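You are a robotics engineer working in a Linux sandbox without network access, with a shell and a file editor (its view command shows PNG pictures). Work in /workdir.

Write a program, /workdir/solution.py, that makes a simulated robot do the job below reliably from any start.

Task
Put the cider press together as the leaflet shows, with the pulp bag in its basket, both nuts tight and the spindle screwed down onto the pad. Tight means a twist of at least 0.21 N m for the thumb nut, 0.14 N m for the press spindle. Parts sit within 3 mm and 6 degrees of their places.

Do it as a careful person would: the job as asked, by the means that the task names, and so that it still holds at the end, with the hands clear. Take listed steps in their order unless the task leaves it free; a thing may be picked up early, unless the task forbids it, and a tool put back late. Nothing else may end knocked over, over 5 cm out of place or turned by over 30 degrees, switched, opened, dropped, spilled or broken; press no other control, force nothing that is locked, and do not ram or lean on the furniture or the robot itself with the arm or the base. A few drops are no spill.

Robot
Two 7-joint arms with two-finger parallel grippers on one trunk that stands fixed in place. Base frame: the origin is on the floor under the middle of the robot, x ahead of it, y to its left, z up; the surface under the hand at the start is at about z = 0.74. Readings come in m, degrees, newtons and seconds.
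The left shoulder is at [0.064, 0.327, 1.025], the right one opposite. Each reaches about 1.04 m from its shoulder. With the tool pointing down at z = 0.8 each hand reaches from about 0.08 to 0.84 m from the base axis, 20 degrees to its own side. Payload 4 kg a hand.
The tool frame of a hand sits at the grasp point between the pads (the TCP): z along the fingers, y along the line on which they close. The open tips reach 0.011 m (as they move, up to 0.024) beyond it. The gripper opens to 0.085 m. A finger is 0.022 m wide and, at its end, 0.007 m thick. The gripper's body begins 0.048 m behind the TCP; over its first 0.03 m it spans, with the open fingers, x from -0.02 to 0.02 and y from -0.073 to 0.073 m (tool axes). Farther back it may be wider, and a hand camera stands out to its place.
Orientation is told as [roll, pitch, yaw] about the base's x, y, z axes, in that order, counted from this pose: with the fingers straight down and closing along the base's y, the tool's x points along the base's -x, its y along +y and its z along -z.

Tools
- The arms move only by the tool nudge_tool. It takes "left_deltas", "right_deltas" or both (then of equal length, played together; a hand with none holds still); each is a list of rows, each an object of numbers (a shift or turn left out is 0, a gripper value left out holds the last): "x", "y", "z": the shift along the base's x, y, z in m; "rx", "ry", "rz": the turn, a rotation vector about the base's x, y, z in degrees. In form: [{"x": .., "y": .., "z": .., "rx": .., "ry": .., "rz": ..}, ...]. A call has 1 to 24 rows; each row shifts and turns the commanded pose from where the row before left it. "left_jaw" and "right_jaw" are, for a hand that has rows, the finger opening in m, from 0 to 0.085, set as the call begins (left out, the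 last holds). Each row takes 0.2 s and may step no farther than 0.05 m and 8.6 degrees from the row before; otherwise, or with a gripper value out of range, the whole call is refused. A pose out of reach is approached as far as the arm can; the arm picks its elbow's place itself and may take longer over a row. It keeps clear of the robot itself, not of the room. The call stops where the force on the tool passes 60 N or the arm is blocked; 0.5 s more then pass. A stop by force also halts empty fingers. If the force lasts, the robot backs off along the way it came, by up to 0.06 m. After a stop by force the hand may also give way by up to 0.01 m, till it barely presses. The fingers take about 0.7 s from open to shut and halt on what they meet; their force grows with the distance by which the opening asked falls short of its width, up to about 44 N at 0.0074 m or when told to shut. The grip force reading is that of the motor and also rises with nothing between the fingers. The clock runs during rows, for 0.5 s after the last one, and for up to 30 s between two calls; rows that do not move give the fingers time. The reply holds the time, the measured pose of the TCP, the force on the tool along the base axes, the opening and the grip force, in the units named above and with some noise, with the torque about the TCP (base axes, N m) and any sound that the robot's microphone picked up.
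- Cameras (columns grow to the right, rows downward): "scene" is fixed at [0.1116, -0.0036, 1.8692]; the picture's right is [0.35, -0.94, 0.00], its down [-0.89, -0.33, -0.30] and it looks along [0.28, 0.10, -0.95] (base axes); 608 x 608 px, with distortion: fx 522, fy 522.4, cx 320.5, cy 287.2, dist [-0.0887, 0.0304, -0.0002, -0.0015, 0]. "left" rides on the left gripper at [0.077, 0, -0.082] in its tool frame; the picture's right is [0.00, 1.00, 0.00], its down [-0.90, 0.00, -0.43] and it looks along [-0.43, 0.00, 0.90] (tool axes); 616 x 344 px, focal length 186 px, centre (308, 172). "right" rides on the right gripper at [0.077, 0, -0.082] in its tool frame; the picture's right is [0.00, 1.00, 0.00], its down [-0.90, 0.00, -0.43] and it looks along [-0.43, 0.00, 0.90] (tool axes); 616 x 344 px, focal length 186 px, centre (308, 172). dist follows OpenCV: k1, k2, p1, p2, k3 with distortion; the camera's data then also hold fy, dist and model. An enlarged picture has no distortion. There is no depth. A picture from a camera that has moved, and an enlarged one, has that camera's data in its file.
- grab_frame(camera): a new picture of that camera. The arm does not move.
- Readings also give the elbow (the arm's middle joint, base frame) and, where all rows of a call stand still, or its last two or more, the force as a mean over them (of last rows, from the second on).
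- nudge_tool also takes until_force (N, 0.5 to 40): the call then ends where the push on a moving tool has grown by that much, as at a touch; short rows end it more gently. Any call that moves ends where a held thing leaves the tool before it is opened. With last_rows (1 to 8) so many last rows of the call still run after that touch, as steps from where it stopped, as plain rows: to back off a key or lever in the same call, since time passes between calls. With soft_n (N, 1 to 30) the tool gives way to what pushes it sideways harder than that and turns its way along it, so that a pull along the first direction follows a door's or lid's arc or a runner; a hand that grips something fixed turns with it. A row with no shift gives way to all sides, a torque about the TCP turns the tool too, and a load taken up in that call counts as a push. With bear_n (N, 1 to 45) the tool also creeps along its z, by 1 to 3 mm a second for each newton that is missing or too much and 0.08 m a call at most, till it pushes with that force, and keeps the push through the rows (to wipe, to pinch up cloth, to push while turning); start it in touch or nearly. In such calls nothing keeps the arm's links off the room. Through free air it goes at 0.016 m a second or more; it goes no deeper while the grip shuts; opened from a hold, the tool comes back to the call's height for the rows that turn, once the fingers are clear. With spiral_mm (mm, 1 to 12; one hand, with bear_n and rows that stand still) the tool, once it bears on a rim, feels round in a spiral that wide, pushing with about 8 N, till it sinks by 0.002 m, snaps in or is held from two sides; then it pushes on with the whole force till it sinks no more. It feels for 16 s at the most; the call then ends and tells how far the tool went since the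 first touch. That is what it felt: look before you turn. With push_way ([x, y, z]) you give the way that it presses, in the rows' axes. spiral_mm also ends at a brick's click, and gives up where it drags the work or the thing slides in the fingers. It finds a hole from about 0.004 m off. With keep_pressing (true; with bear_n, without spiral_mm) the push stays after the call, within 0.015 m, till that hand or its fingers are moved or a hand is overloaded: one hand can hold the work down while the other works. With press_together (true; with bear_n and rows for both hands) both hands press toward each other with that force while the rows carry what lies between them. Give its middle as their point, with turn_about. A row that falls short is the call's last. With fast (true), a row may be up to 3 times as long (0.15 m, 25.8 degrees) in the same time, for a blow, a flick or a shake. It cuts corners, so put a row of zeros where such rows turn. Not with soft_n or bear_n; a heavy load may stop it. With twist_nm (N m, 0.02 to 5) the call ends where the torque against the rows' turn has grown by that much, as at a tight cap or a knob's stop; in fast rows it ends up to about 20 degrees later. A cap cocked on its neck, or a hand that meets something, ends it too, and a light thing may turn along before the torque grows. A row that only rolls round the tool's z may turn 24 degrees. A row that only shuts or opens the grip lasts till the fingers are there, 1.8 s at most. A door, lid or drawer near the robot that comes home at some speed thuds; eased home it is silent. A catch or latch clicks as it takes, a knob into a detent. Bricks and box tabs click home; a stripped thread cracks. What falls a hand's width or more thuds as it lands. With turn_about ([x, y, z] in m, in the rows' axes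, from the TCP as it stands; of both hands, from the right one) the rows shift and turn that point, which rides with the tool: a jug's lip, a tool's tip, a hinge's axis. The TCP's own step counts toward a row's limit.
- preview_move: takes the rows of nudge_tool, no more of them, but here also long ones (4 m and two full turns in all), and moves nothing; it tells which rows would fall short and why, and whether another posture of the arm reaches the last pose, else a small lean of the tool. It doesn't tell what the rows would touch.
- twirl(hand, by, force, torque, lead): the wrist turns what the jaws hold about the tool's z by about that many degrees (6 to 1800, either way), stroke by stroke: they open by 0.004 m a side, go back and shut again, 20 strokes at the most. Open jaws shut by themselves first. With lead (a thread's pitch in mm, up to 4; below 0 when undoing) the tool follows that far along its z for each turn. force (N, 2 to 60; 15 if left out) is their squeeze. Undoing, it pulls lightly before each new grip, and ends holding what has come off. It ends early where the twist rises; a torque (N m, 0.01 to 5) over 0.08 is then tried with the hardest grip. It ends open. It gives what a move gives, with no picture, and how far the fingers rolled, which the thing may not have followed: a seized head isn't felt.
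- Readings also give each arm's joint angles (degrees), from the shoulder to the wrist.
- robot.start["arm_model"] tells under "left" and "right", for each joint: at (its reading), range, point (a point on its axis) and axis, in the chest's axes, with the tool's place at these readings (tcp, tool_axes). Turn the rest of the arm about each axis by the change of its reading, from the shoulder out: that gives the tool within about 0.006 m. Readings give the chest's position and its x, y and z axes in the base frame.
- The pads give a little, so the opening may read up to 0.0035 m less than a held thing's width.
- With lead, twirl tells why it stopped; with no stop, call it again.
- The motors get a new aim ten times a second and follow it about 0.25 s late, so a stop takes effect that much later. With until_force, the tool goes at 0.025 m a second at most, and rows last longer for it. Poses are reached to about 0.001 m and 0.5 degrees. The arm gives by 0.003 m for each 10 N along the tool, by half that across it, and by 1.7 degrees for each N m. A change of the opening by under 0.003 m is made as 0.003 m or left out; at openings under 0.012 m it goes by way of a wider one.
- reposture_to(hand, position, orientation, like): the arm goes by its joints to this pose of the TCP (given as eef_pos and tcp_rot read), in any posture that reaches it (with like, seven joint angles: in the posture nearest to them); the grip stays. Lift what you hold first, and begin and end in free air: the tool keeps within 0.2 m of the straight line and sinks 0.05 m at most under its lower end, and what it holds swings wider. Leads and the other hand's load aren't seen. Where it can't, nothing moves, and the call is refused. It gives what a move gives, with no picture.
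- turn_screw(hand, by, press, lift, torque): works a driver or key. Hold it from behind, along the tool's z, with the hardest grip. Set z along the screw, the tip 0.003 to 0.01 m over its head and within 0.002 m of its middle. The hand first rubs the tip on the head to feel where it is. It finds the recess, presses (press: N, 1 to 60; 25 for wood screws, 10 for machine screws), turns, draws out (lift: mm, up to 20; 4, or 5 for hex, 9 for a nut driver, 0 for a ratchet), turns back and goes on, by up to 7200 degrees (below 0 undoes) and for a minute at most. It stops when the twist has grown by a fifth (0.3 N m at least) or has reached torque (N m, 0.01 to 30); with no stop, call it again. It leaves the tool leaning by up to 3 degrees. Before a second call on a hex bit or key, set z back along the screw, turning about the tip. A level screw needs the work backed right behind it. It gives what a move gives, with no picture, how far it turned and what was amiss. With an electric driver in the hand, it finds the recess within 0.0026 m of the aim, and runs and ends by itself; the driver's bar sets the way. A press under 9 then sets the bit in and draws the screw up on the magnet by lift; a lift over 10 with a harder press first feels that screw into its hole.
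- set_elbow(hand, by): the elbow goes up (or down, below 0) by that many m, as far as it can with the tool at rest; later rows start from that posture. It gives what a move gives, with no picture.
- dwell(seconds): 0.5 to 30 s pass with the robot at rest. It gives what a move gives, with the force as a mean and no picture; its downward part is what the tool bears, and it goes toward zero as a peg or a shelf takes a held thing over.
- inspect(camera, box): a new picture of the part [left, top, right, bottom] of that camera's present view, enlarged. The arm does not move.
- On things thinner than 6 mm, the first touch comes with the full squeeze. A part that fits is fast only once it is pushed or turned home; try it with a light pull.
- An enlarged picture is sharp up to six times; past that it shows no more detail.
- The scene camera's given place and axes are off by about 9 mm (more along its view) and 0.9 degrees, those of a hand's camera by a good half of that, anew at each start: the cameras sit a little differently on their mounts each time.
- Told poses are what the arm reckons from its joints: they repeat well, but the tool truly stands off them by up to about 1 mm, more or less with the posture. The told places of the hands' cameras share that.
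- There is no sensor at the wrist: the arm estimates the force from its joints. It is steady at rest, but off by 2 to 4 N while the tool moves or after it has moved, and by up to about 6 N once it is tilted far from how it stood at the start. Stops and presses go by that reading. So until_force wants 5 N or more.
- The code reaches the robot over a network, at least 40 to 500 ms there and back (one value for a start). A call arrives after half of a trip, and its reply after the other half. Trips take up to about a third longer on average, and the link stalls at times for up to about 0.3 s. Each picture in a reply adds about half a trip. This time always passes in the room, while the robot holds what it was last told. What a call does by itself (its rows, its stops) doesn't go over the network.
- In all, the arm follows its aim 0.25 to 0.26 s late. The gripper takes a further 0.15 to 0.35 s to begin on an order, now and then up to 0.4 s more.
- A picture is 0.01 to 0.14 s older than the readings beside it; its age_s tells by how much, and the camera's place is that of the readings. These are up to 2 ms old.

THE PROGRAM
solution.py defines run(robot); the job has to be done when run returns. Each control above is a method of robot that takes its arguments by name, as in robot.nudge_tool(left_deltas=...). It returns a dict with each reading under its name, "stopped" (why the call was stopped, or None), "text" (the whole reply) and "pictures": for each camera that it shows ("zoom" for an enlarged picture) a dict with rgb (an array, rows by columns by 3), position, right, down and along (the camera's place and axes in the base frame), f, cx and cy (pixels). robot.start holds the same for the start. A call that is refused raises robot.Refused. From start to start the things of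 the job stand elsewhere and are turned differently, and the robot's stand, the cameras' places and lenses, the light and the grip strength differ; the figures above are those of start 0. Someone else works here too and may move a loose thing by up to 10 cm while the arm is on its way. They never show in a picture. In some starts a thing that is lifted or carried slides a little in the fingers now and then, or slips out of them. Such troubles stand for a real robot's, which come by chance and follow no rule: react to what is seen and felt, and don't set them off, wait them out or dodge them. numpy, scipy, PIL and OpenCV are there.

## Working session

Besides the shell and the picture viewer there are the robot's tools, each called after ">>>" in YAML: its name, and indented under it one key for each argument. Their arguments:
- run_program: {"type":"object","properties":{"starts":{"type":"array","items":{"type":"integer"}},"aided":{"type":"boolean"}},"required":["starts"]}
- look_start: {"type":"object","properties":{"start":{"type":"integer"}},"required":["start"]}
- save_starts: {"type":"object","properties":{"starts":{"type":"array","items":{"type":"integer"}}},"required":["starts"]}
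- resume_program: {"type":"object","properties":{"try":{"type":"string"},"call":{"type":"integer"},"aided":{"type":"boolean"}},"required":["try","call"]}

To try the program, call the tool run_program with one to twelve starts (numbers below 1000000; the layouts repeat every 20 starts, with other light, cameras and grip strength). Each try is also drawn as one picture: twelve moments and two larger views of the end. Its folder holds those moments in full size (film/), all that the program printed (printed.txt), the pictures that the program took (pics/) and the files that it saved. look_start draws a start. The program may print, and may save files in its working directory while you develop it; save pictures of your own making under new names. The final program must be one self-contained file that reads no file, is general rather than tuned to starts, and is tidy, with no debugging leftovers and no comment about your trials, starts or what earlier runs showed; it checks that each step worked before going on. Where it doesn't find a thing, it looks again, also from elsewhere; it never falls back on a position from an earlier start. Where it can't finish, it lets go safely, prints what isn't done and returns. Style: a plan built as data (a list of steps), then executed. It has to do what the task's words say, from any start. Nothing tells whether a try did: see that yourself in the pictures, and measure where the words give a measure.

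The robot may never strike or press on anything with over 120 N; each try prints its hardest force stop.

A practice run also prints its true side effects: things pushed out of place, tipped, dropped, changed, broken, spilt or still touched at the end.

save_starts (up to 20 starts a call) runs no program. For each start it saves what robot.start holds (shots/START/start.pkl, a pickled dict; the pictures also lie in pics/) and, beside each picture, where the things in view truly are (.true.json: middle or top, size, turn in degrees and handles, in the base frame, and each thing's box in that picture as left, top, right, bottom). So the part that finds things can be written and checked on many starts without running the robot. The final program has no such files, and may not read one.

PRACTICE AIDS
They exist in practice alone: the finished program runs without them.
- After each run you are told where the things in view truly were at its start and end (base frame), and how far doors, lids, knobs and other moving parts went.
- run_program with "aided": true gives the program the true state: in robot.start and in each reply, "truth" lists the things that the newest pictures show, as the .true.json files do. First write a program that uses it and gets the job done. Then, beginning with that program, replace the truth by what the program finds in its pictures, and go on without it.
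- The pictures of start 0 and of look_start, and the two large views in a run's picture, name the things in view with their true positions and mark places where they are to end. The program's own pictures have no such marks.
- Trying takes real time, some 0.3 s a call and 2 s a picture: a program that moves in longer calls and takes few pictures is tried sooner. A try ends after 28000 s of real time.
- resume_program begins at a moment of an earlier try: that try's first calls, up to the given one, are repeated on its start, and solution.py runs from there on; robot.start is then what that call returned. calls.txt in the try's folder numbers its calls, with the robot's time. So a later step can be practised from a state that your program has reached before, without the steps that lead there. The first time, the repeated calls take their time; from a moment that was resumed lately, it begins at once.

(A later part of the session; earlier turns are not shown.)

```bash
cd /workdir && sed -n 960,1420p solution.py
```

```text
def drawn_back(tool):
    """Where a hand goes after letting go, before it rises: one that leans far must back away."""
    return shifted(tool, -0.04 * unit(tool[:3, 2] * [1, 1, 0.3])) if lean_of(tool) > 30 else tool


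def swung(tool, axis, yaws):
    """A tool pose turned by these angles about the vertical through another pose."""
    return [frame(axis[:3, 3], yaw=yaw) @ frame(-axis[:3, 3]) @ tool for yaw in yaws]


def spin_of(start, goal):
    """The turn about the vertical from one pose to another."""
    change = Rotation.from_matrix(goal[:3, :3] @ start[:3, :3].T).as_quat()
    return wrap(2 * math.degrees(math.atan2(change[2], change[3])))


def between(start, goal, laps=0, step=0.04, angle=8.0):
    """Poses from start to goal on a straight line, with so many extra turns about the vertical."""
    spin = spin_of(start, goal) + 360 * laps
    swing = rotvec(turn([0, 0, -spin]) @ goal[:3, :3] @ start[:3, :3].T)
    shift = goal[:3, 3] - start[:3, 3]
    count = max(1, math.ceil(np.linalg.norm(shift) / step), math.ceil(math.hypot(spin, *swing) / angle))
    return [frame(start[:3, 3] + shift * s, turn(swing * s) @ start[:3, :3], spin * s)
            for s in np.arange(1, count + 1) / count]


class Linkage:
    """The joints of one arm."""

    def __init__(self, model, chest):
        self.zero, self.limits = np.array(model["at"]), np.array(model["range"]) + [2, -2]
        self.limits[3, 0] = 12          # with a straight elbow the arm follows a path badly
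        self.limits[4] = -130, 130      # beyond this the wrist has flipped over
        self.easy = self.limits + np.outer((5, 5, 5, 2, 60, 3, 20), (1, -1))
        self.easy[5, 0] = -30           # bent back farther, the wrist tends to flip on its way out
        self.points = apply(chest, model["point"])
        self.axes = unit(np.array(model["axis"]) @ chest[:3, :3].T)
        self.tool = chest @ frame(model["tcp"], Rotation.from_matrix(np.array(model["tool_axes"]).T).as_matrix())
        self.wrist = apply(inverse(self.tool), self.points[5])
        bent = [self.forward(np.r_[self.zero[:3], elbow, self.zero[4:]])[1] for elbow in self.easy[3, ::-1]]
        self.span = [np.linalg.norm(points[5] - points[1]) for points in bent]

    def spans(self, pose):
        """Whether the wrist of a tool pose is neither too near the shoulder nor too far from it."""
        return self.span[0] < np.linalg.norm(apply(pose, self.wrist) - self.points[1]) < self.span[1]

    def forward(self, joints):
        """Tool pose, and the joints' points and axes."""
        chain, points, axes = np.eye(4), [], []
        for point, axis, spin in zip(self.points, self.axes, turn(self.axes * (joints - self.zero)[:, None])):
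            points.append(apply(chain, point))
            axes.append(chain[:3, :3] @ axis)
            chain = chain @ frame(point - spin @ point, spin)
        return chain @ self.tool, np.array(points), np.array(axes)

    def solve(self, goal, joints, swivel=None, rounds=12):
        """Joints near the given ones that reach the goal, or None; swivel sets the third joint."""
        joints = np.array(joints, float)
        for _ in range(rounds):
            pose, points, axes = self.forward(joints)
            error = np.r_[goal[:3, 3] - pose[:3, 3], 0.3 * np.radians(rotvec(goal[:3, :3] @ pose[:3, :3].T))]
            jacobian = np.r_[np.cross(axes, pose[:3, 3] - points).T, 0.3 * axes.T]
            if swivel is not None:
                error = np.r_[error, 0.1 * math.radians(swivel - joints[2])]
                jacobian = np.r_[jacobian, 0.1 * np.eye(7)[2:3]]
            if np.linalg.norm(error) < 1e-3:
                return joints
            change = jacobian.T @ np.linalg.solve(jacobian @ jacobian.T + 1e-4 * np.eye(len(error)), error)
            joints += np.degrees(change * min(1.0, 0.5 / np.abs(change).max()))
        return None

    def follows(self, path, joints, limits, room):
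        """Whether the arm can go along a path within these limits, its forearm clear of the room."""
        for pose in path:
            joints = self.solve(pose, joints)
            if joints is None or (joints < limits[:, 0]).any() or (joints > limits[:, 1]).any():
                return False
            points = self.forward(joints)[1]
            if room.gap(room.vast, np.eye(4), np.linspace(points[3], points[5], 6)) < 0.06:
                return False
        return True


class Arm:
    """One arm with its hand and camera."""

    def __init__(self, robot, side, scene):
        self.robot, self.side, self.scene = robot, side, scene
        self.sign = 1 if side == "left" else -1
        start = robot.start
        chest = frame(start["chest position"], np.array(start["chest axes"]).T)
        self.linkage = Linkage(start["arm_model"][side], chest)
        self.shoulder = self.linkage.points[1]
        self.home = tool_pose([0.42, 0.45 * self.sign, 1.08], 90 * self.sign)
        self.home_joints = self.linkage.solve(self.home, [-35, 12, -25, 88, 5, 80, 100], -25, 60)
        self.mount, self.calibrated = np.eye(4), False
        self.offset = start[side + "_eef_pos"] - View(start["pictures"][side], self.mount, 0.085).tool[:3, 3]
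        self.held, self.hold, self.grip, self.held_width = None, None, None, 0.0
        self.note(start)
        self.aim = self.pose

    def note(self, reply):
        """Take in the readings of a reply."""
        def reading(name):
            return np.array(reply[f"{self.side}_{name}"])
        rotation = Rotation.from_euler("xyz", reading("tcp_rot"), degrees=True).as_matrix() @ TOOL_DOWN
        self.pose = frame(reading("eef_pos") - self.offset, rotation)
        self.joints, self.opening = reading("joint angles"), float(reading("gripper_width"))
        self.reply = reply
        if self.held:
            self.held.pose = self.pose @ self.hold
            if self.opening < self.held_width - 0.004:
                lost, self.held = self.held, None
                lost.held = False
                self.aim = self.pose
                raise Dropped(lost)

    def error(self, goal):
        """The shift (m) and the turn (degrees) that are missing to a pose."""
        return goal[:3, 3] - self.pose[:3, 3], rotvec(goal[:3, :3] @ self.pose[:3, :3].T)

    def play(self, path, opening=None, **options):
        """Run along these poses; False if the arm was stopped or fell short."""
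        if opening is not None and not self.held:
            options[self.side + "_jaw"] = float(opening)
        for first in range(0, len(path), 24):
            rows = []
            for pose in path[first:first + 24]:
                step = np.r_[pose[:3, 3] - self.aim[:3, 3], rotvec(pose[:3, :3] @ self.aim[:3, :3].T)]
                rows.append(dict(zip(("x", "y", "z", "rx", "ry", "rz"), step.tolist())))
                self.aim = pose
            self.note(self.robot.nudge_tool(**{self.side + "_deltas": rows}, **options))
            shift, spin = self.error(self.aim)
            if self.reply["stopped"] or np.linalg.norm(shift) > 0.012 or np.linalg.norm(spin) > 4:
                self.aim = self.pose
                return False
        return True

    def glide(self, goal, opening=None, step=0.02):
        """Go straight to a pose through free air."""
        if not self.play(between(self.aim, goal, step=step), opening):
            raise Setback(f"the {self.side} arm was held up")

    def settle(self, goal):
        """Take out what is left of the error to a pose."""
        for count in range(4):
            shift, spin = self.error(goal)
            slack = 1 + count / 3
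            if np.linalg.norm(shift * [1, 1, 0.4]) < 0.0004 * slack and np.linalg.norm(spin) < 0.35 * slack:
                return
            self.glide(frame(self.aim[:3, 3] + 0.8 * shift, turn(0.8 * spin) @ self.aim[:3, :3]))

    def feel(self, goal, force=8, step=0.004, **options):
        """Go straight toward a pose until something is touched; True if something was."""
        return not self.play(between(self.aim, goal, step=step), until_force=force, **options)

    def jaws(self, opening):
        """Open or shut the fingers while the hand stays."""
        self.play([self.aim], opening)

    def twirl(self, thread):
        """Turn what stands between the fingers down its thread, two turns at the most; True if it got tight."""
        self.note(self.robot.twirl(hand=self.side, by=720, force=15, torque=thread.torque, lead=thread.pitch))
        self.aim = self.pose
        return "torque asked for" in (self.reply["stopped"] or "")

    def wrench(self, torque):
        """Turn what stands between the fingers a little with the hardest grip; True if it bears this torque."""
        self.jaws(0.0)
        self.play([self.aim @ frame(yaw=yaw) for yaw in range(2, 50, 2)], twist_nm=torque)
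        return "torque grew" in (self.reply["stopped"] or "")

    def dots(self, opening):
        """Points on the hand and on what it holds."""
        load = [apply(self.hold, self.held.kind.dots)] if self.held else []
        return np.concatenate([*hand_dots(round(opening, 3)), *load])

    def route(self, goal, opening=0.0):
        """A path to a pose over all that is in the way, or None; what the hand holds is kept low."""
        start, room = self.aim, self.scene.room()
        dots = self.dots(self.opening if self.held else max(self.opening, opening))
        ends = np.array([start[2, 3], goal[2, 3]])
        wrist = self.joints[6] + self.wrist_turn(start, goal)
        for laps in (n for n in (0, 1, -1) if abs(wrist - 360 * self.sign * n) < 200):
            across = [start, *between(start, goal, laps, 0.03)]
            least = maximum_filter1d([room.least_height(pose, dots) for pose in across], 3)
            least[[0, -1]] = np.maximum(least[[0, -1]], ends)
            slopes = 0.035 * np.abs(np.arange(len(across)) - np.arange(len(across))[:, None])
            floors = [ends.min(), np.linspace(*ends, len(across)), ends.max() + 0.05, ends.max() + 0.12]
            for floor in floors if self.held else floors[1:] + floors[:1]:
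                heights = (np.maximum(least, floor) - slopes).max(1)
                over = [at_height(pose, z) for pose, z in zip(across, heights)]
                path = (between(start, over[0], step=0.025) * bool(heights[0] > ends[0]) + over[1:]
                        + between(over[-1], goal, step=0.025) * bool(heights[-1] > ends[1]))
                if self.linkage.follows(path, self.joints, self.linkage.limits, room):
                    return path
        return None

    def wrist_turn(self, start, goal):
        """About how far the last joint turns on the short way from one pose to another."""
        return self.sign * (wrap(self.bearing(goal) - self.bearing(start)) - spin_of(start, goal))

    def wrist_at(self, pose):
        """About where the last joint stands at a pose."""
        return wrap(self.home_joints[6] + self.wrist_turn(self.home, pose))

    def reaches(self, path):
        """Whether the arm can follow these poses in its usual posture, with room to spare."""
        if not all(map(self.linkage.spans, path)):
            return False
        laps = round(((self.home_joints[6] - self.wrist_at(path[0])) * self.sign - spin_of(self.home, path[0])) / 360)
        joints = self.home_joints
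        for pose in between(self.home, path[0], laps, 0.15, 30):
            joints = self.linkage.solve(pose, joints)
            if joints is None:
                return False
        return self.linkage.follows(path, joints, self.linkage.easy, self.scene.room())

    def bearing(self, pose):
        """The direction from the shoulder to a pose."""
        return math.degrees(math.atan2(*(pose[:3, 3] - self.shoulder)[1::-1]))

    def travel(self, goal, opening=None):
        """Go to a pose, clear of the things on the table."""
        path = self.route(goal, opening or 0.0)
        if path is None:
            self.go_home()
            path = self.route(goal, opening or 0.0)
        if path is None:
            raise Setback(f"the {self.side} arm finds no way")
        if not self.play(path, opening):
            raise Setback(f"the {self.side} arm was held up")

    def rise(self, least=0.0):
        """Lift the hand straight up, clear of what is round it."""
        self.play(between(self.aim, self.above(raised(self.aim, least)), step=0.015))
        if np.linalg.norm(self.error(self.aim)[0]) > 0.0013:
            self.aim = self.pose

    def above(self, pose, opening=None):
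        """A pose, raised till the hand is well clear there."""
        dots = self.dots(self.opening if opening is None else opening)
        return at_height(pose, max(pose[2, 3], self.scene.room().least_height(pose, dots)))

    def go_home(self):
        """Go aside, and into the usual posture."""
        lifted = at_height(self.aim, max(self.aim[2, 3], self.home[2, 3]))
        self.play(self.route(self.home) or between(self.aim, lifted, step=0.025))
        count = math.ceil((np.abs(self.joints - self.home_joints).max() - 12) / 50)
        for joints in np.linspace(self.joints, self.home_joints, count + 1)[1:]:
            pose = self.linkage.forward(joints)[0]
            position = at_height(pose, max(pose[2, 3], self.home[2, 3]))[:3, 3] + self.offset
            angles = Rotation.from_matrix(pose[:3, :3] @ TOOL_DOWN).as_euler("xyz", degrees=True)
            self.note(self.robot.reposture_to(hand=self.side, position=position.tolist(), orientation=angles.tolist(),
                                              like=joints.tolist()))
            self.aim = self.pose

    def window_on(self, points):
        """The part of the camera's view that holds these points."""
        local = apply(inverse(self.pose @ MOUNT @ self.mount), points)
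        pixels = (local[:, :2] / local[:, 2:].clip(0.01) * FOCAL + FULL_VIEW / 2).clip(0, FULL_VIEW)
        half = FULL_VIEW / 2 * ((np.ptp(pixels, axis=0) + 20) / FULL_VIEW).max().clip(1 / 5, 1)
        middle = ((pixels.min(0) + pixels.max(0)) / 2).clip(half, FULL_VIEW - half)
        return [*(middle - half), *(middle + half)]

    def picture(self, window=(0, 0, *FULL_VIEW)):
        """A picture of a part of the camera's view."""
        reply = self.robot.inspect(camera=self.side, box=[round(edge) for edge in window])
        load = [(self.held.kind.shape, self.hold)] if self.held else []
        return View(reply["pictures"]["zoom"], self.mount, self.opening, load)

    def look_at(self, shape, pose):
        """A close picture of a shape, with room for it to be a little off."""
        corners = apply(pose, shape.corners())
        return self.picture(self.window_on(np.concatenate([corners + shift for shift in (0.005, -0.005)])))

    def face(self, point, distance, yaw, pitches=(0, 12, 24, -12, -24, 36, -36)):
        """Bring the camera to look at a point; False if it cannot get there."""
        for pitch in pitches:
            pose = tool_pose([0, 0, 0], yaw, pitch)
            pose = shifted(pose, point - apply(pose @ MOUNT, turn([12, 0, 0]) @ UP * distance))
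            if self.above(pose, 0.085)[2, 3] <= pose[2, 3] + 0.002 and self.route(pose, 0.085):
                self.travel(pose, 0.085)
                return True
        return False


# ---------------------------------------------------------------- the work

@dataclasses.dataclass
class Thread:
    """How a part is screwed home."""
    pitch: float                        # mm
    length: float                       # how far above its seat the part begins to be screwed
    depth: float                        # how far the turning fingers reach down past the part's top
    torque: float                       # N m, well above what the task asks for
    stroke: float = 270                 # how far it is turned before it is first let go


@dataclasses.dataclass(eq=False)
class Place:
    """Where and how a thing is set down."""
    kind: Kind
    on: Kind                            # None for the table
    seat: np.ndarray                    # the thing's pose in the frame of what it goes on
    lead: float = 0.0                   # how far above the point of letting go the two first meet
    slack: float = 0.0035               # how much too high it may be let go
    lean: float = 17                    # how far the hand may lean there
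    any_turn: bool = False
    search: bool = False                # whether the way in may be felt for in a spiral
    aims: tuple = ((0, 0),) * 3         # how far beside the place seen each try aims (tool axes)
    mark: Shape = None                  # what shows the place best, in the frame of the seat
    stands: tuple = ((0.013, 0.011, -0.006), (0, 0, 0))     # from where the hand looks at it (tool axes)
    thread: Thread = None

    def viewpoints(self, tool):
        """The poses from which the hand looks at the place before it goes down to a tool pose."""
        return [raised(tool, self.lead + 0.015) @ frame(offset) for offset in self.stands]

    def entries(self, seat):
        """The poses in which a thing may be let go, for a seat in the base frame."""
        turns = [frame(yaw=yaw) for yaw in range(0, 360, 15)] if self.any_turn else self.kind.turns()
        return [raised(seat, self.thread.length if self.thread else 0.0) @ spin for spin in turns]


@dataclasses.dataclass
class Grasp:
    """An arm, its grip and tool pose for taking a thing, and the place to which that lets it go."""
    arm: Arm
    grip: Grip
    tool: np.ndarray
    place: Place


INVENTORY = [(BASE, 1), (LEAFLET, 1), (RACK, 1), (BEAM, 1), (RING, 1), (HOOP, 1), (PLATE, 1), (BAG, 1), (APPLE, 5),
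             (NUT, 2), (PAD, 1), (SPINDLE, 1)]
YAWS = (0, 30, -30, 60, -60, 90, -90, 120, -120, 150, -150, 180)
RACK_HOLE = Place(SPINDLE, RACK, frame([0, 0.072, 0.006]), lead=0.021, slack=0.012, lean=60, any_turn=True, search=True,
                  mark=Shape([], box((-9, 9), (-9, 9), (19, 20)), rectangle((-6.6, 6.6), (-6.6, 6.6), 21)),
                  stands=((0, 0.035, 0), (0, -0.03, 0)))


def on_table(kind, pose, any_turn=False):
    """A place where a thing is set down for the time being."""
    return Place(kind, None, pose, slack=0.012, lean=60, any_turn=any_turn)


def bite(tool, depth):
    """Where the middle of the tips goes from a point (tool axes), for their lowest corner to be so far below it."""
    sine, cosine = abs(tool[2, 0]), -tool[2, 2]
    along = (depth - 0.011 * sine) / cosine
    if along > 0.002 or sine < 0.5:
        return along * UP
    return np.array([math.copysign(0.011 - (depth - 0.002 * cosine) / sine, tool[2, 0]), 0, 0.002])


def unlikeness(a, b):
    """The difference of two poses, a degree counting as much as a millimetre."""
    return np.linalg.norm(rotvec(a[:3, :3] @ b[:3, :3].T)) + 1000 * apart(a, b)


def most_like(poses, pose):
    """That of the poses which is turned most nearly like a given one."""
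    return min(poses, key=lambda other: np.linalg.norm(other[:3, :3] - pose[:3, :3]))


class Job:
    """The two arms at work on the press."""

    def __init__(self, robot):
        self.robot, self.scene = robot, Scene()
        self.arms = [Arm(robot, side, self.scene) for side in ("left", "right")]
        self.scans = itertools.cycle([(0.48, 90), (0.38, 120), (0.54, 60)])
        self.views, self.outline, self.failed_grasps = [], None, []

    def support(self, place):
        """The thing that a place is on, or None for the table."""
        return self.scene.of(place.on)[0] if place.on else None

    def seat(self, place):
        """The pose of a place in the base frame."""
        return self.support(place).pose @ place.seat if place.on else place.seat

    def nearest_arms(self, thing):
        """The arms that may go to a thing, the nearer one first."""
        arms = [arm for arm in self.arms if arm.sign * thing.pose[1, 3] > -0.25]
        return sorted(arms, key=lambda arm: -arm.sign * thing.pose[1, 3])

    def make_room(self, arm):
        """Send the other arm aside."""
        for other in self.arms:
            if other is not arm and apart(other.aim, other.home) > 0.01:
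                other.go_home()

    # ------------------------------------------------------------ looking

    def scan(self, arm, x, yaw):
        """Pictures of this arm's half of the table."""
        self.make_room(arm)
        views = []
        for y, pitch in ((0.49, -3), (0.27, -12), (0.04, -12)):
            pose = tool_pose([0, 0, 0], arm.sign * yaw, pitch)
            pose = shifted(pose, [x, arm.sign * y, 1.14] - apply(pose @ MOUNT, [0, 0, 0]))
            if arm.route(pose, 0.085):
                arm.travel(pose, 0.085)
                views.append(arm.picture((90, 0, 526, 244)))
        return views

    def calibrate(self, arm, views):
        """Find how the camera sits on the hand, from the finger pads and from views round the base."""
        arm.mount[:], pads = np.eye(4), []
        for opening, window in ((0.085, (160, 160, 456, 325)), (0.06, (180, 165, 436, 308))):
            arm.jaws(opening)
            pads.append(arm.picture(window))
        mount_by_pads(pads)
        base = self.scene.search(BASE, views)
        if base is None:
            raise Setback("the press base is not to be seen")
        middle, round_views = apply(base, [0, 0, 0.05]), []
        for yaw in (30, 130, 215, 300):
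            if arm.face(middle, 0.33, arm.bearing(base) + arm.sign * yaw):
                round_views.append(arm.picture(arm.window_on(apply(base, BASE.shape.corners() * [0.9, 0.9, 0.6]))))
        if len(round_views) < 2:
            raise Setback(f"the {arm.side} camera cannot get round the press base")
        base = mount_by_turns(round_views, [refine(BASE, base, [view], (), 12)[0] for view in round_views])
        if fit(BASE.shape, base, round_views + views[-1:], (3, 3, 1, 0, 0, 1), pad_views=pads,
               widths=(4, 3, 3, 2, 2, 1.5, 1.2, 1.2, 1.2))[1] < 0.45:
            raise Setback(f"the {arm.side} camera's views do not agree")
        arm.calibrated = True

    def survey(self):
        """Calibrate the cameras and find all that is on the table; each time from another viewpoint."""
        scene, viewpoint = self.scene, next(self.scans)
        scene.things.clear()
        self.clear_hands()
        for arm in self.arms:
            views = self.scan(arm, *viewpoint)
            if not arm.calibrated:
                self.calibrate(arm, views)
            self.views += views
        for kind, count in INVENTORY:
            while len(scene.of(kind)) < count and scene.add(kind, self.views):
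                pass
            if len(scene.of(kind)) < count and kind is not APPLE:
                raise Setback(f"no {kind.name} is to be seen")
        self.outline = cv2.convexHull(np.float32([t.pose[:2, 3] for t in scene.things if t.kind is not APPLE]))
        scene.surveyed = True

    def look_round(self, arm, thing, distance, radius):
        """Pictures of a thing and what is round it, from two sides."""
        self.make_room(arm)
        middle, views = middle_of(thing.kind, thing.pose), []
        middle[2] = middle[2] if thing.on else min(middle[2], TABLE + 0.05)
        square = middle + np.array([(-1, -1, 0), (-1, 1, 0), (1, -1, 0), (1, 1, 0)]) * radius
        for yaw in (120, 230, 180, 60, 300):
            if len(views) < 2 and arm.face(middle, distance, arm.bearing(thing.pose) + arm.sign * yaw):
                views.append(arm.picture(arm.window_on(square)))
        return views
```

```bash
cd /workdir && sed -n 1420,1894p solution.py
```

```text
    def locate(self, thing, views):
        """Find a thing in these views, near where it was."""
        scene = self.scene
        root, *others = scene.supports(thing)
        pose = scene.search(root.kind, views, Grid.about(root.pose, 0.27), [root, *scene.carried_by(root)],
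                            root.pose, root.disturbed)
        if pose is None:
            raise Missing(root)
        scene.move(root, pose)
        for other in others:
            self.relocate(other, views, 3)

    def relocate(self, thing, views, span):
        """Correct the pose of a thing that cannot be far off."""
        pose, share = refine(thing.kind, thing.pose, views, self.scene.solids(thing), span)
        if share < thing.kind.sure - 0.1 * (thing.kind is BAG):     # the basket hides most of the bag
            raise Missing(thing)
        self.scene.move(thing, pose)

    def check_hold(self, arm, view):
        """See how the thing sits in the fingers: it may have slid down, tilted or rolled."""
        kind, pose, best = arm.held.kind, view.tool @ arm.hold, 0.0
        axes = frame(apply(view.tool, UP * (reach_of_tips(arm.opening) - arm.grip.depth / 2000)), yaw=yaw_of(view.tool))
        shifts, tilts, rolls = (starts if kind.play[k] > 1 else (0,) for k, starts in
                                ((0, (0, -2, 2)), (4, (0, -4, 4)), (5, range(-24, 25, 8))))
        for slide, shift, tilt, roll in itertools.product((0, 3, 6, 9, 12), shifts, tilts, rolls):
            start = nudged(pose, axes, np.array([shift, 0, -slide, 0, tilt, 0])) @ frame(yaw=roll)
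            found, share = fit(kind.shape, start, [view], kind.play, axes)
            change = inverse(axes) @ found @ inverse(pose) @ axes
            cost = np.abs(np.r_[1000 * change[:3, 3], rotvec(change[:3, :3])]) @ [0.015, 0, 0.004, 0.015, 0.025, 0.003]
            if share * (1 - cost) > best:
                arm.hold, best = inverse(view.tool) @ found, share * (1 - cost)

    # ------------------------------------------------------------ choosing

    def landings(self, arm, thing, place, hold, opening):
        """Tool poses that bring a thing to its place, best first."""
        room = self.scene.room(thing)
        tools = [entry @ inverse(hold) for entry in place.entries(self.seat(place))]
        tools = [t for t in tools if t[2, 2] < 0 and lean_of(t) <= place.lean]
        tools = [t for t in tools if abs(t[2, 1]) < min(abs(other[2, 1]) for other in tools) + 0.1]
        wrist = -arm.sign * place.thread.stroke / 2 if place.thread else 20
        for tool in sorted(tools, key=lambda t: abs(arm.wrist_at(t) - wrist)):
            turns = swung(tool, tool @ hold, np.linspace(0, -place.thread.stroke, 7)) if place.thread else [tool]
            path = [*place.viewpoints(tool), *turns, drawn_back(turns[-1]), raised(drawn_back(turns[-1]), 0.05)]
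            if min(room.gap(room.near, pose, hand_dots(opening)[1]) for pose in path) > 0.004 and arm.reaches(path):
                yield tool

    def landing(self, arm, place):
        """The best tool pose that brings what the arm holds to a place, or None."""
        tools = itertools.islice(self.landings(arm, arm.held, place, arm.hold, arm.grip.opening / 1000), 4)
        return min(tools, key=lambda tool: not arm.route(arm.above(raised(tool, place.lead + 0.015))), default=None)

    def approaches(self, arm, thing, near):
        """Grips and tool poses for taking a thing, best first, each with a key that its turned likes share."""
        kind, options = thing.kind, []
        turns, grips = kind.turns() if level(thing.pose) else [np.eye(4)], kind.rest_at(thing.pose).grips
        floor = floor_under(kind, thing.pose)
        for (rank, grip), spin, flip in itertools.product(enumerate(grips), turns, (0, 180)):
            point = apply(thing.pose @ spin, np.array(grip.point) / 1000)
            across = (thing.pose @ spin)[:3, :3] @ grip.across
            depth = min(grip.depth / 1000, point[2] - floor - 0.0015)
            for order, pitch in enumerate(grip.pitches):
                tool = tool_pose(point, math.degrees(math.atan2(-across[0], across[1])) + flip, pitch)
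                tool = tool @ frame(bite(tool, depth) - UP * reach_of_tips(grip.width / 1000))
                failures = sum(unlikeness(tool, other) < 20 for other in self.failed_grasps)
                cost = 60 * ((order + 1) // 2) + 10 * rank + abs(arm.wrist_at(tool) - 20) + 150 * failures
                cost -= 15000 * point[2] * upright(thing.pose)
                if near is not None or failures < 2:
                    options.append((cost if near is None else unlikeness(tool, near), grip, tool, (rank, flip, pitch)))
        return [option[1:] for option in sorted(options, key=lambda option: option[0])]

    def grasp_for(self, arm, thing, place, near=None):
        """The best way for this arm to take a thing and bring it to a place, or None; if given, near a tool pose."""
        room, lands = self.scene.room(thing, thing.on), {}
        for grip, tool, key in self.approaches(arm, thing, near):
            opening = grip.opening / 1000
            ends, rest = hand_dots(opening)
            if room.gap(room.tight, tool, ends) < 0.0005 or room.gap(room.near, tool, rest) < 0.004:
                continue
            if key not in lands:
                lands[key] = any(True for _ in self.landings(arm, thing, place, inverse(tool) @ thing.pose, opening))
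            if lands[key] and arm.reaches([raised(tool, 0.06), tool]):
                return Grasp(arm, grip, tool, place)
        return None

    def direct_grasp(self, thing, place):
        """A grasp that brings a thing to its place, or that stands it up; None if there is none."""
        arms = self.nearest_arms(thing)
        ways = [(arm, place) for arm in arms] + [(arms[0], stage) for stage in self.stand_ups(thing, arms[0])]
        return next(filter(None, (self.grasp_for(arm, thing, stage) for arm, stage in ways)), None)

    def choose(self, thing, place):
        """A direct grasp, or else one that moves the thing to where there is a direct one."""
        arm = self.nearest_arms(thing)[0]
        staged = (self.grasp_for(arm, thing, stage) for stage in self.stages(thing, place, arm))
        grasp = self.direct_grasp(thing, place) or next(filter(None, staged), None)
        if grasp is None:
            raise Awkward(thing)
        return grasp

    def spots(self, thing, rest, arm, yaws=YAWS):
        """Poses of a rest in the roomiest parts of the table, turned by these yaws."""
        room = self.scene.room(thing)
        free = cv2.distanceTransform(np.uint8(room.tight < TABLE + 0.002), cv2.DIST_L2, 3) * room.grid.cell
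        points = room.grid.points(0)[::10, ::10].reshape(-1, 3)
        points = points[[cv2.pointPolygonTest(self.outline, tuple(p[:2]), False) > 0 for p in points]]
        rest = shifted(rest.pose, UP * TABLE - middle_of(thing.kind, rest.pose) * [1, 1, 0])
        radius = np.linalg.norm(apply(rest, thing.kind.dots)[:, :2], axis=1).max()
        points = points[room.grid.read(free, points) > radius + 0.02]
        for _ in range(6):
            if not len(points):
                return
            stretch = np.abs(np.linalg.norm(points[:, :2] - arm.shoulder[:2], axis=1) - 0.42)
            way = np.abs(points[:, 1] - thing.pose[1, 3])
            point = points[np.argmax(room.grid.read(free, points).clip(0, 0.13) - 0.3 * stretch - 0.05 * way)]
            points = points[np.linalg.norm(points - point, axis=1) > 0.1]
            yield from (frame(point, yaw=yaw) @ rest for yaw in yaws)

    def stand_ups(self, thing, arm):
        """Places where a thing can be stood up, or laid on its side if it is upside down."""
        kind = thing.kind
        if upright(thing.pose) and not thing.held:
            return []
        if kind is SPINDLE:
            return [RACK_HOLE]
        if thing.pose[2, 2] < -0.9:
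            return [on_table(kind, pose) for pose in self.spots(thing, kind.upsets[0], arm)]
        return [on_table(kind, pose, True) for pose in self.spots(thing, kind.rests[0], arm, (0,))]

    def stages(self, thing, place, arm):
        """Places on the table from which a thing could be taken better."""
        yaws = YAWS if thing.kind.period == 180 or not level(thing.pose) else (0,)
        for pose in self.spots(thing, thing.kind.rest_at(thing.pose), arm, yaws):
            thing.held = True
            better = self.direct_grasp(Thing(thing.kind, pose), place)
            thing.held = False
            if better:
                yield on_table(thing.kind, pose)

    # ------------------------------------------------------------ handling

    def take(self, thing, place):
        """Pick a thing up; gives the grasp, which tells where it goes."""
        grasp = self.choose(thing, place)
        for _ in range(4):
            arm, opening, before = grasp.arm, grasp.grip.opening / 1000, thing.pose
            self.failed_grasps.append(grasp.tool)
            self.make_room(arm)
            if thing.on or upright(thing.pose) and not thing.disturbed:
                arm.travel(arm.above(raised(grasp.tool, grasp.grip.depth / 1000 + 0.04), opening), opening)
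                self.locate(thing, [arm.picture()])
            else:
                self.locate(thing, self.look_round(arm, thing, 0.22, 0.03 + thing.kind.shape.high.max() * 0.6))
            if apart(before, thing.pose) < 0.012:
                grasp = self.grasp_for(arm, thing, grasp.place, grasp.tool)
                if grasp:
                    self.close_on(thing, grasp)
                    return grasp
            grasp = self.choose(thing, place)
        raise Setback(f"the {thing.kind.name} does not keep still")

    def close_on(self, thing, grasp):
        """Go down to a thing, grip it and lift it."""
        arm, grip, tool = grasp.arm, grasp.grip, grasp.tool
        mouth = raised(tool, grip.depth / 1000 + 0.008)
        if apart(arm.aim, tool) > 0.015 or np.linalg.norm(arm.error(tool)[1]) > 6:
            arm.travel(arm.above(mouth, grip.opening / 1000), grip.opening / 1000)
        arm.glide(at_height(tool, arm.aim[2, 3]), grip.opening / 1000)
        touched = arm.feel(mouth, step=0.005) or arm.feel(tool)
        if touched and arm.pose[2, 3] - tool[2, 3] > 0.0025:
            arm.rise(0.02)
            raise Setback(f"the fingers met something on their way to the {thing.kind.name}")
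        arm.settle(raised(tool, 0.001 * touched))
        arm.jaws(0.0)
        if abs(arm.opening + 0.001 - grip.width / 1000) > 0.004:
            arm.jaws(grip.opening / 1000)
            arm.rise(0.02)
            raise Missing(thing)
        hold = inverse(arm.pose) @ thing.pose
        hold[1, 3] -= apply(inverse(arm.pose) @ tool, [0, 0, 0])[1]
        arm.held, arm.hold, arm.grip, arm.held_width = thing, hold, grip, arm.opening
        thing.beds = ((thing.on, thing.pose),)
        thing.held, thing.disturbed, thing.on, thing.arm = True, True, None, arm
        self.failed_grasps.clear()
        arm.rise(0.03)

    def line_up(self, arm, place, tool):
        """Hold the thing over its place and look at both; gives the corrected pose for the tool."""
        thing, supports = arm.held, self.scene.supports(self.support(place))
        sights = [(t.kind.shape, t.pose) for t in supports] + [(place.mark, self.seat(place))] * bool(place.mark)
        pictures = []
        for viewpoint in place.viewpoints(tool):
            arm.travel(arm.above(viewpoint))
            pictures.append([arm.look_at(*sight) for sight in [(thing.kind.shape, thing.pose), *sights]])
        (first, second), *views = zip(*pictures)
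        self.check_hold(arm, second.shared_with(first))
        for support, its_views in zip(supports, views):
            self.relocate(support, its_views, 5)
        seat = self.seat(place)
        if place.mark:
            seen = sweep(place.mark, seat, views[-1], (3, 3, 0, 0, 0, 0))
            seen, share = fit(place.mark, seen, views[-1], (2, 2, 0, 0, 0, 0 if place.any_turn else 1))
            seat = seen if share > 0.4 else seat
        return most_like([entry @ inverse(arm.hold) for entry in place.entries(seat)], tool)

    def lower(self, arm, place, tool, search):
        """Bring the held thing down to where it is let go; True if it got there."""
        arm.glide(at_height(tool, arm.aim[2, 3]))
        mouth = raised(tool, place.lead + 0.005)
        if not arm.feel(mouth, step=0.005):
            arm.settle(mouth)
            arm.feel(raised(arm.aim, -place.lead - 0.011), force=10, step=0.0025)
        if search and 0.001 < arm.pose[2, 3] - tool[2, 3] < place.lead + 0.003:
            arm.play([arm.aim] * 2, bear_n=10, spiral_mm=3, push_way=[0, 0, -1])
            arm.aim = arm.pose
        return -0.008 < arm.pose[2, 3] - tool[2, 3] < place.slack

    def catch_thread(self, arm, place):
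        """Turn the held thing under a light push; True if it then holds against a pull."""
        thing = arm.held
        top = thing.kind.shape.high * UP
        axis, tops = frame(apply(thing.pose, top)), [apply(thing.pose, top)]
        for _ in range(3):
            arm.play(swung(arm.aim, axis, np.linspace(0, -place.thread.stroke / 3, 13)[1:]), bear_n=5)
            arm.aim = at_height(arm.aim, arm.pose[2, 3])
            tops.append(apply(thing.pose, top))
        caught = frame(np.r_[np.mean(tops, 0)[:2], thing.pose[2, 3]], yaw=yaw_of(thing.pose))
        arm.glide(raised(arm.aim, 0.002))
        if not arm.feel(raised(arm.aim, place.lead + 0.006), force=7, step=0.001):
            return False
        thing.pose = caught
        return True

    def let_go(self, arm, on=None):
        """Open the fingers and take the hand off a thing."""
        thing, arm.held = arm.held, None
        thing.held, thing.on = False, on
        if not level(thing.pose):
            thing.pose = lying(thing.kind, thing.pose)
        arm.jaws(arm.grip.opening / 1000)
        if apart(arm.aim, drawn_back(arm.aim)):
            arm.glide(drawn_back(arm.aim), step=0.01)
        arm.rise(arm.grip.depth / 1000 + 0.035)

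    def put(self, arm, place):
        """Set the held thing down at a place."""
        thing, tool = arm.held, self.landing(arm, place)
        if tool is None:
            raise Setback(f"the {thing.kind.name} cannot be brought to its place like this")
        thing.beds += ((self.support(place), tool @ arm.hold),) * bool(place.on)
        for attempt, (x, y) in enumerate(place.aims):
            tool = self.line_up(arm, place, tool)
            if self.lower(arm, place, tool @ frame([x, y, 0]), place.search and attempt > 0):
                if not place.thread or self.catch_thread(arm, place):
                    return self.let_go(arm, self.support(place))
            arm.rise(0.01)
        raise Setback(f"the {thing.kind.name} does not go into its place")

    def fetch(self, thing, place):
        """Get a thing into a hand in such a way that it can go to its place; gives that arm."""
        for arm in self.arms:
            if arm.held is thing:
                return arm
        for _ in range(5):
            grasp = self.take(thing, place)
            if grasp.place is place:
                return grasp.arm
            self.put(grasp.arm, grasp.place)
            grasp.arm.go_home()
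        raise Setback(f"the {thing.kind.name} cannot be taken the right way")

    def sits(self, thing, place, views):
        """Whether these views show a thing where it belongs."""
        blockers = self.scene.solids(thing)
        seat = most_like(place.entries(self.seat(place)), thing.pose)
        thing.pose, share = refine(thing.kind, seat, views, blockers, 4)
        askew, its_share = tipped(thing.kind, thing.pose, views, blockers)
        if share < 0.35 and its_share < 0.28:
            raise Missing(thing)
        if its_share > share and (lean_of(askew) > 3 or askew[2, 3] - seat[2, 3] > 0.003):
            thing.pose = askew
            return False
        return apart(thing.pose, seat) < 0.003

    def touch_top(self, arm, thing, yaw):
        """Feel with shut fingers how high a thing stands."""
        tool = tool_pose(apply(thing.pose, thing.kind.shape.high * UP) + UP * reach_of_tips(0), yaw)
        arm.travel(arm.above(raised(tool, 0.012), 0.0), 0.0)
        if not arm.feel(raised(tool, -0.012), force=6, step=0.002):
            raise Missing(thing)
        thing.pose = raised(thing.pose, arm.pose[2, 3] - tool[2, 3])
        arm.glide(raised(arm.aim, 0.008))

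    # ------------------------------------------------------------ the steps

    def fit_part(self, place):
        """Bring a part to its place, or onto the start of its thread, unless it has fallen into place."""
        loose = [t for t in self.scene.of(place.kind) if t.place is None]
        thing = min(loose, key=lambda t: (t.arm is None, apart(t.pose, self.seat(place))))
        there = thing.on is self.support(place)
        if not (there and (place.thread or self.sits(thing, place, self.look_round(thing.arm, thing, 0.22, 0.08)))):
            arm = self.fetch(thing, place)
            self.put(arm, place)
            if not (place.thread or self.sits(thing, place, [arm.look_at(thing.kind.shape, thing.pose)])):
                raise Setback(f"the {thing.kind.name} does not sit right")
        thing.place = place

    def tighten(self, place):
        """Run a part down its thread, till it is felt to be down and has twice resisted the twist."""
        if not any(t.place is place for t in self.scene.things):
            self.fit_part(place)
        thing, thread = next(t for t in self.scene.things if t.place is place), place.thread
        arm, grip, stops = thing.arm, thing.kind.grip, 0
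        yaw = arm.bearing(thing.pose) + 260
        self.make_room(arm)
        for _ in range(10):
            self.touch_top(arm, thing, yaw)
            height = thing.pose[2, 3] - self.seat(place)[2, 3]
            top = apply(thing.pose, thing.kind.shape.high * UP)
            tool = tool_pose(top + UP * (reach_of_tips(grip.width / 1000) - thread.depth), yaw)
            arm.jaws(grip.opening / 1000)
            if height < -0.0025 or arm.feel(tool):
                break
            arm.settle(tool)
            if height < 0.002 and stops and (arm.wrench(thread.torque) or stops > 1):
                arm.jaws(grip.opening / 1000)
                return arm.rise(0.03)
            stops = stops + 1 if arm.twirl(thread) else 0
            thing.pose = raised(thing.pose, arm.pose[2, 3] - tool[2, 3])
            arm.jaws(grip.opening / 1000)
            arm.glide(raised(arm.aim, thread.depth + 0.012))
        raise Missing(thing)

    def clear_hands(self):
        """Send both arms aside."""
        for arm in self.arms:
            arm.go_home()

    # ------------------------------------------------------------ setbacks

    def seek(self, thing):
        """Look for a thing that is not where it was: on what it stood on, round about, then all over the table."""
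        scene = self.scene
        root, *others = scene.supports(thing)
        arms = [arm for arm in self.arms if arm.held] or self.nearest_arms(root)
        but, fallen = [root, *scene.carried_by(root)], root.disturbed
        views = self.look_round(arms[0], root, 0.36, 0.22)
        pose = scene.search(root.kind, views, Grid.about(root.pose, 0.3), but, root.pose if others else None, fallen)
        if pose is None:
            viewpoint = next(self.scans)
            views = [view for arm in arms[::-1] for view in self.scan(arm, *viewpoint)]
            pose = scene.search(root.kind, views, but=but, fallen=fallen)
        if pose is None:
            root.disturbed = bool(root.kind.grip)
            raise Missing(root)
        scene.move(root, pose)
        for other in others:
            try:
                self.relocate(other, self.look_round(arms[0], other, 0.22, 0.08), 8)
            except Missing:
                if other.place and not other.place.thread:
                    raise
                other.on, other.place, other.disturbed = None, None, True
                return self.seek(other)

    def park(self, arm):
        """Set down what the arm holds, so that it can be taken anew."""
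        thing = arm.held
        spots = [on_table(thing.kind, pose) for rest in thing.kind.upsets for pose in self.spots(thing, rest, arm)]
        for place in spots + self.stand_ups(thing, arm):
            if self.landing(arm, place) is not None:
                return self.put(arm, place)

    def recover(self, setback):
        """Get back to a state from which a step can be tried again."""
        if isinstance(setback, Dropped):
            thing = setback.thing
            beds = [bed for bed in thing.beds if apart(bed[1], thing.pose) < 0.025]
            thing.on, thing.pose = beds[0] if beds else (None, thing.pose)
            thing.arm.jaws(thing.arm.grip.opening / 1000)
        for arm in self.arms:
            arm.aim = arm.pose
            arm.rise()
        if isinstance(setback, Missing):
            return self.seek(setback.thing)
        for arm in self.arms:
            if arm.held:
                self.park(arm)

    def perform(self, step):
        """Do a step, trying again after setbacks."""
        setback, patience = None, 5.0
        while patience > 0:
            try:
                if setback:
                    self.recover(setback)
                return step.action(self, *step.details)
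            except (Setback, self.robot.Refused) as new:
                setback = new
                patience -= 0.4 if isinstance(setback, Dropped) else 1
                print(f"{step.text}: {setback}")
        raise setback

    def give_up(self):
        """Put down what the hands hold and take them away."""
        for arm in self.arms:
            with contextlib.suppress(Setback, self.robot.Refused):
                if arm.held:
                    self.recover(None)
            with contextlib.suppress(Setback, self.robot.Refused):
                if arm.held:
                    arm.feel(at_height(arm.aim, TABLE))
                    self.let_go(arm)
            with contextlib.suppress(Setback, self.robot.Refused):
                arm.go_home()


# ---------------------------------------------------------------- the plan

@dataclasses.dataclass
class Step:
    """One line of the plan: a method of Job and what it is given."""
    text: str
    action: callable
    details: tuple = ()


def fitting(text, kind, on, seat, **options):
    """The step that sets a part down at its place."""
    return Step(text, Job.fit_part, (Place(kind, on, seat, **options),))


def screwing(name, kind, on, seat, **options):
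    """The two steps that screw a part home."""
    details = (Place(kind, on, seat, lean=9, any_turn=True, **options),)
    return Step(f"start {name} on its thread", Job.fit_part, details), Step(f"tighten {name}", Job.tighten, details)


ROUND_ABOUT = ((0, 0), (0.0015, 0), (-0.0015, 0), (0, 0.0013), (0, -0.0013))
POCKETS = [frame(yaw=22.5 + 45 * k) @ frame([0.054, 0, 0.004], yaw=90) for k in range(8)]
ON_STUD = dict(lead=0.003, slack=0.005, search=True, mark=studs_shape([0], 0, 10),
               stands=((-0.02, 0.012, 0), (-0.014, -0.004, 0)),
               thread=Thread(pitch=1.25, length=0.0075, depth=0.0105, torque=0.4))
PLAN = [
    Step("find the parts", Job.survey),
    fitting("set the pocket ring round the boss", RING, BASE, frame([0, 0, 0.036]), lead=0.006, search=True),
    *[fitting(f"stand stave {number} in its pocket", STAVE, RING, pocket, lead=0.02, slack=0.006, aims=ROUND_ABOUT)
      for number, pocket in enumerate(POCKETS, 1)],
    fitting("set the top hoop on the staves", HOOP, RING, frame([0, 0, 0.078]), lead=0.018, slack=0.009),
    fitting("put the pulp bag in the basket", BAG, BASE, frame([0, 0, 0.042]), lead=0.09, slack=0.005),
    fitting("lay the pressing plate on the bag", PLATE, BASE, frame([0, 0, 0.108]), lead=0.03),
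    fitting("set the pressure pad on the plate", PAD, PLATE, frame([0, 0, 0.024]), lead=0.007, aims=ROUND_ABOUT),
    fitting("lay the cross beam over the studs", BEAM, BASE, frame([0, 0, 0.156]), lead=0.025, search=True,
            mark=studs_shape([-POST, POST], 2, 26), stands=((0.025, 0.045, 0), (0.015, -0.045, 0))),
    *screwing("the first thumb nut", NUT, BEAM, frame([POST / 1000, 0, 0.016]), **ON_STUD),
    *screwing("the second thumb nut", NUT, BEAM, frame([-POST / 1000, 0, 0.016]), **ON_STUD),
    *screwing("the spindle", SPINDLE, BEAM, frame([0, 0, -0.0078]), lead=0.006, aims=ROUND_ABOUT,
              thread=Thread(pitch=4, length=0.0178, depth=0.0048, torque=0.3)),
    Step("take the hands away", Job.clear_hands),
]



def run(robot):
    """Carry out the plan; where a step cannot be done, let go safely and tell what is left."""
    job = Job(robot)
    for done, step in enumerate(PLAN):
        try:
            job.perform(step)
        except Exception as reason:
            print(f"Stopped: {reason}. Not done: " + "; ".join(step.text for step in PLAN[done:]))
            return job.give_up()
    print("The press is put together.")
```

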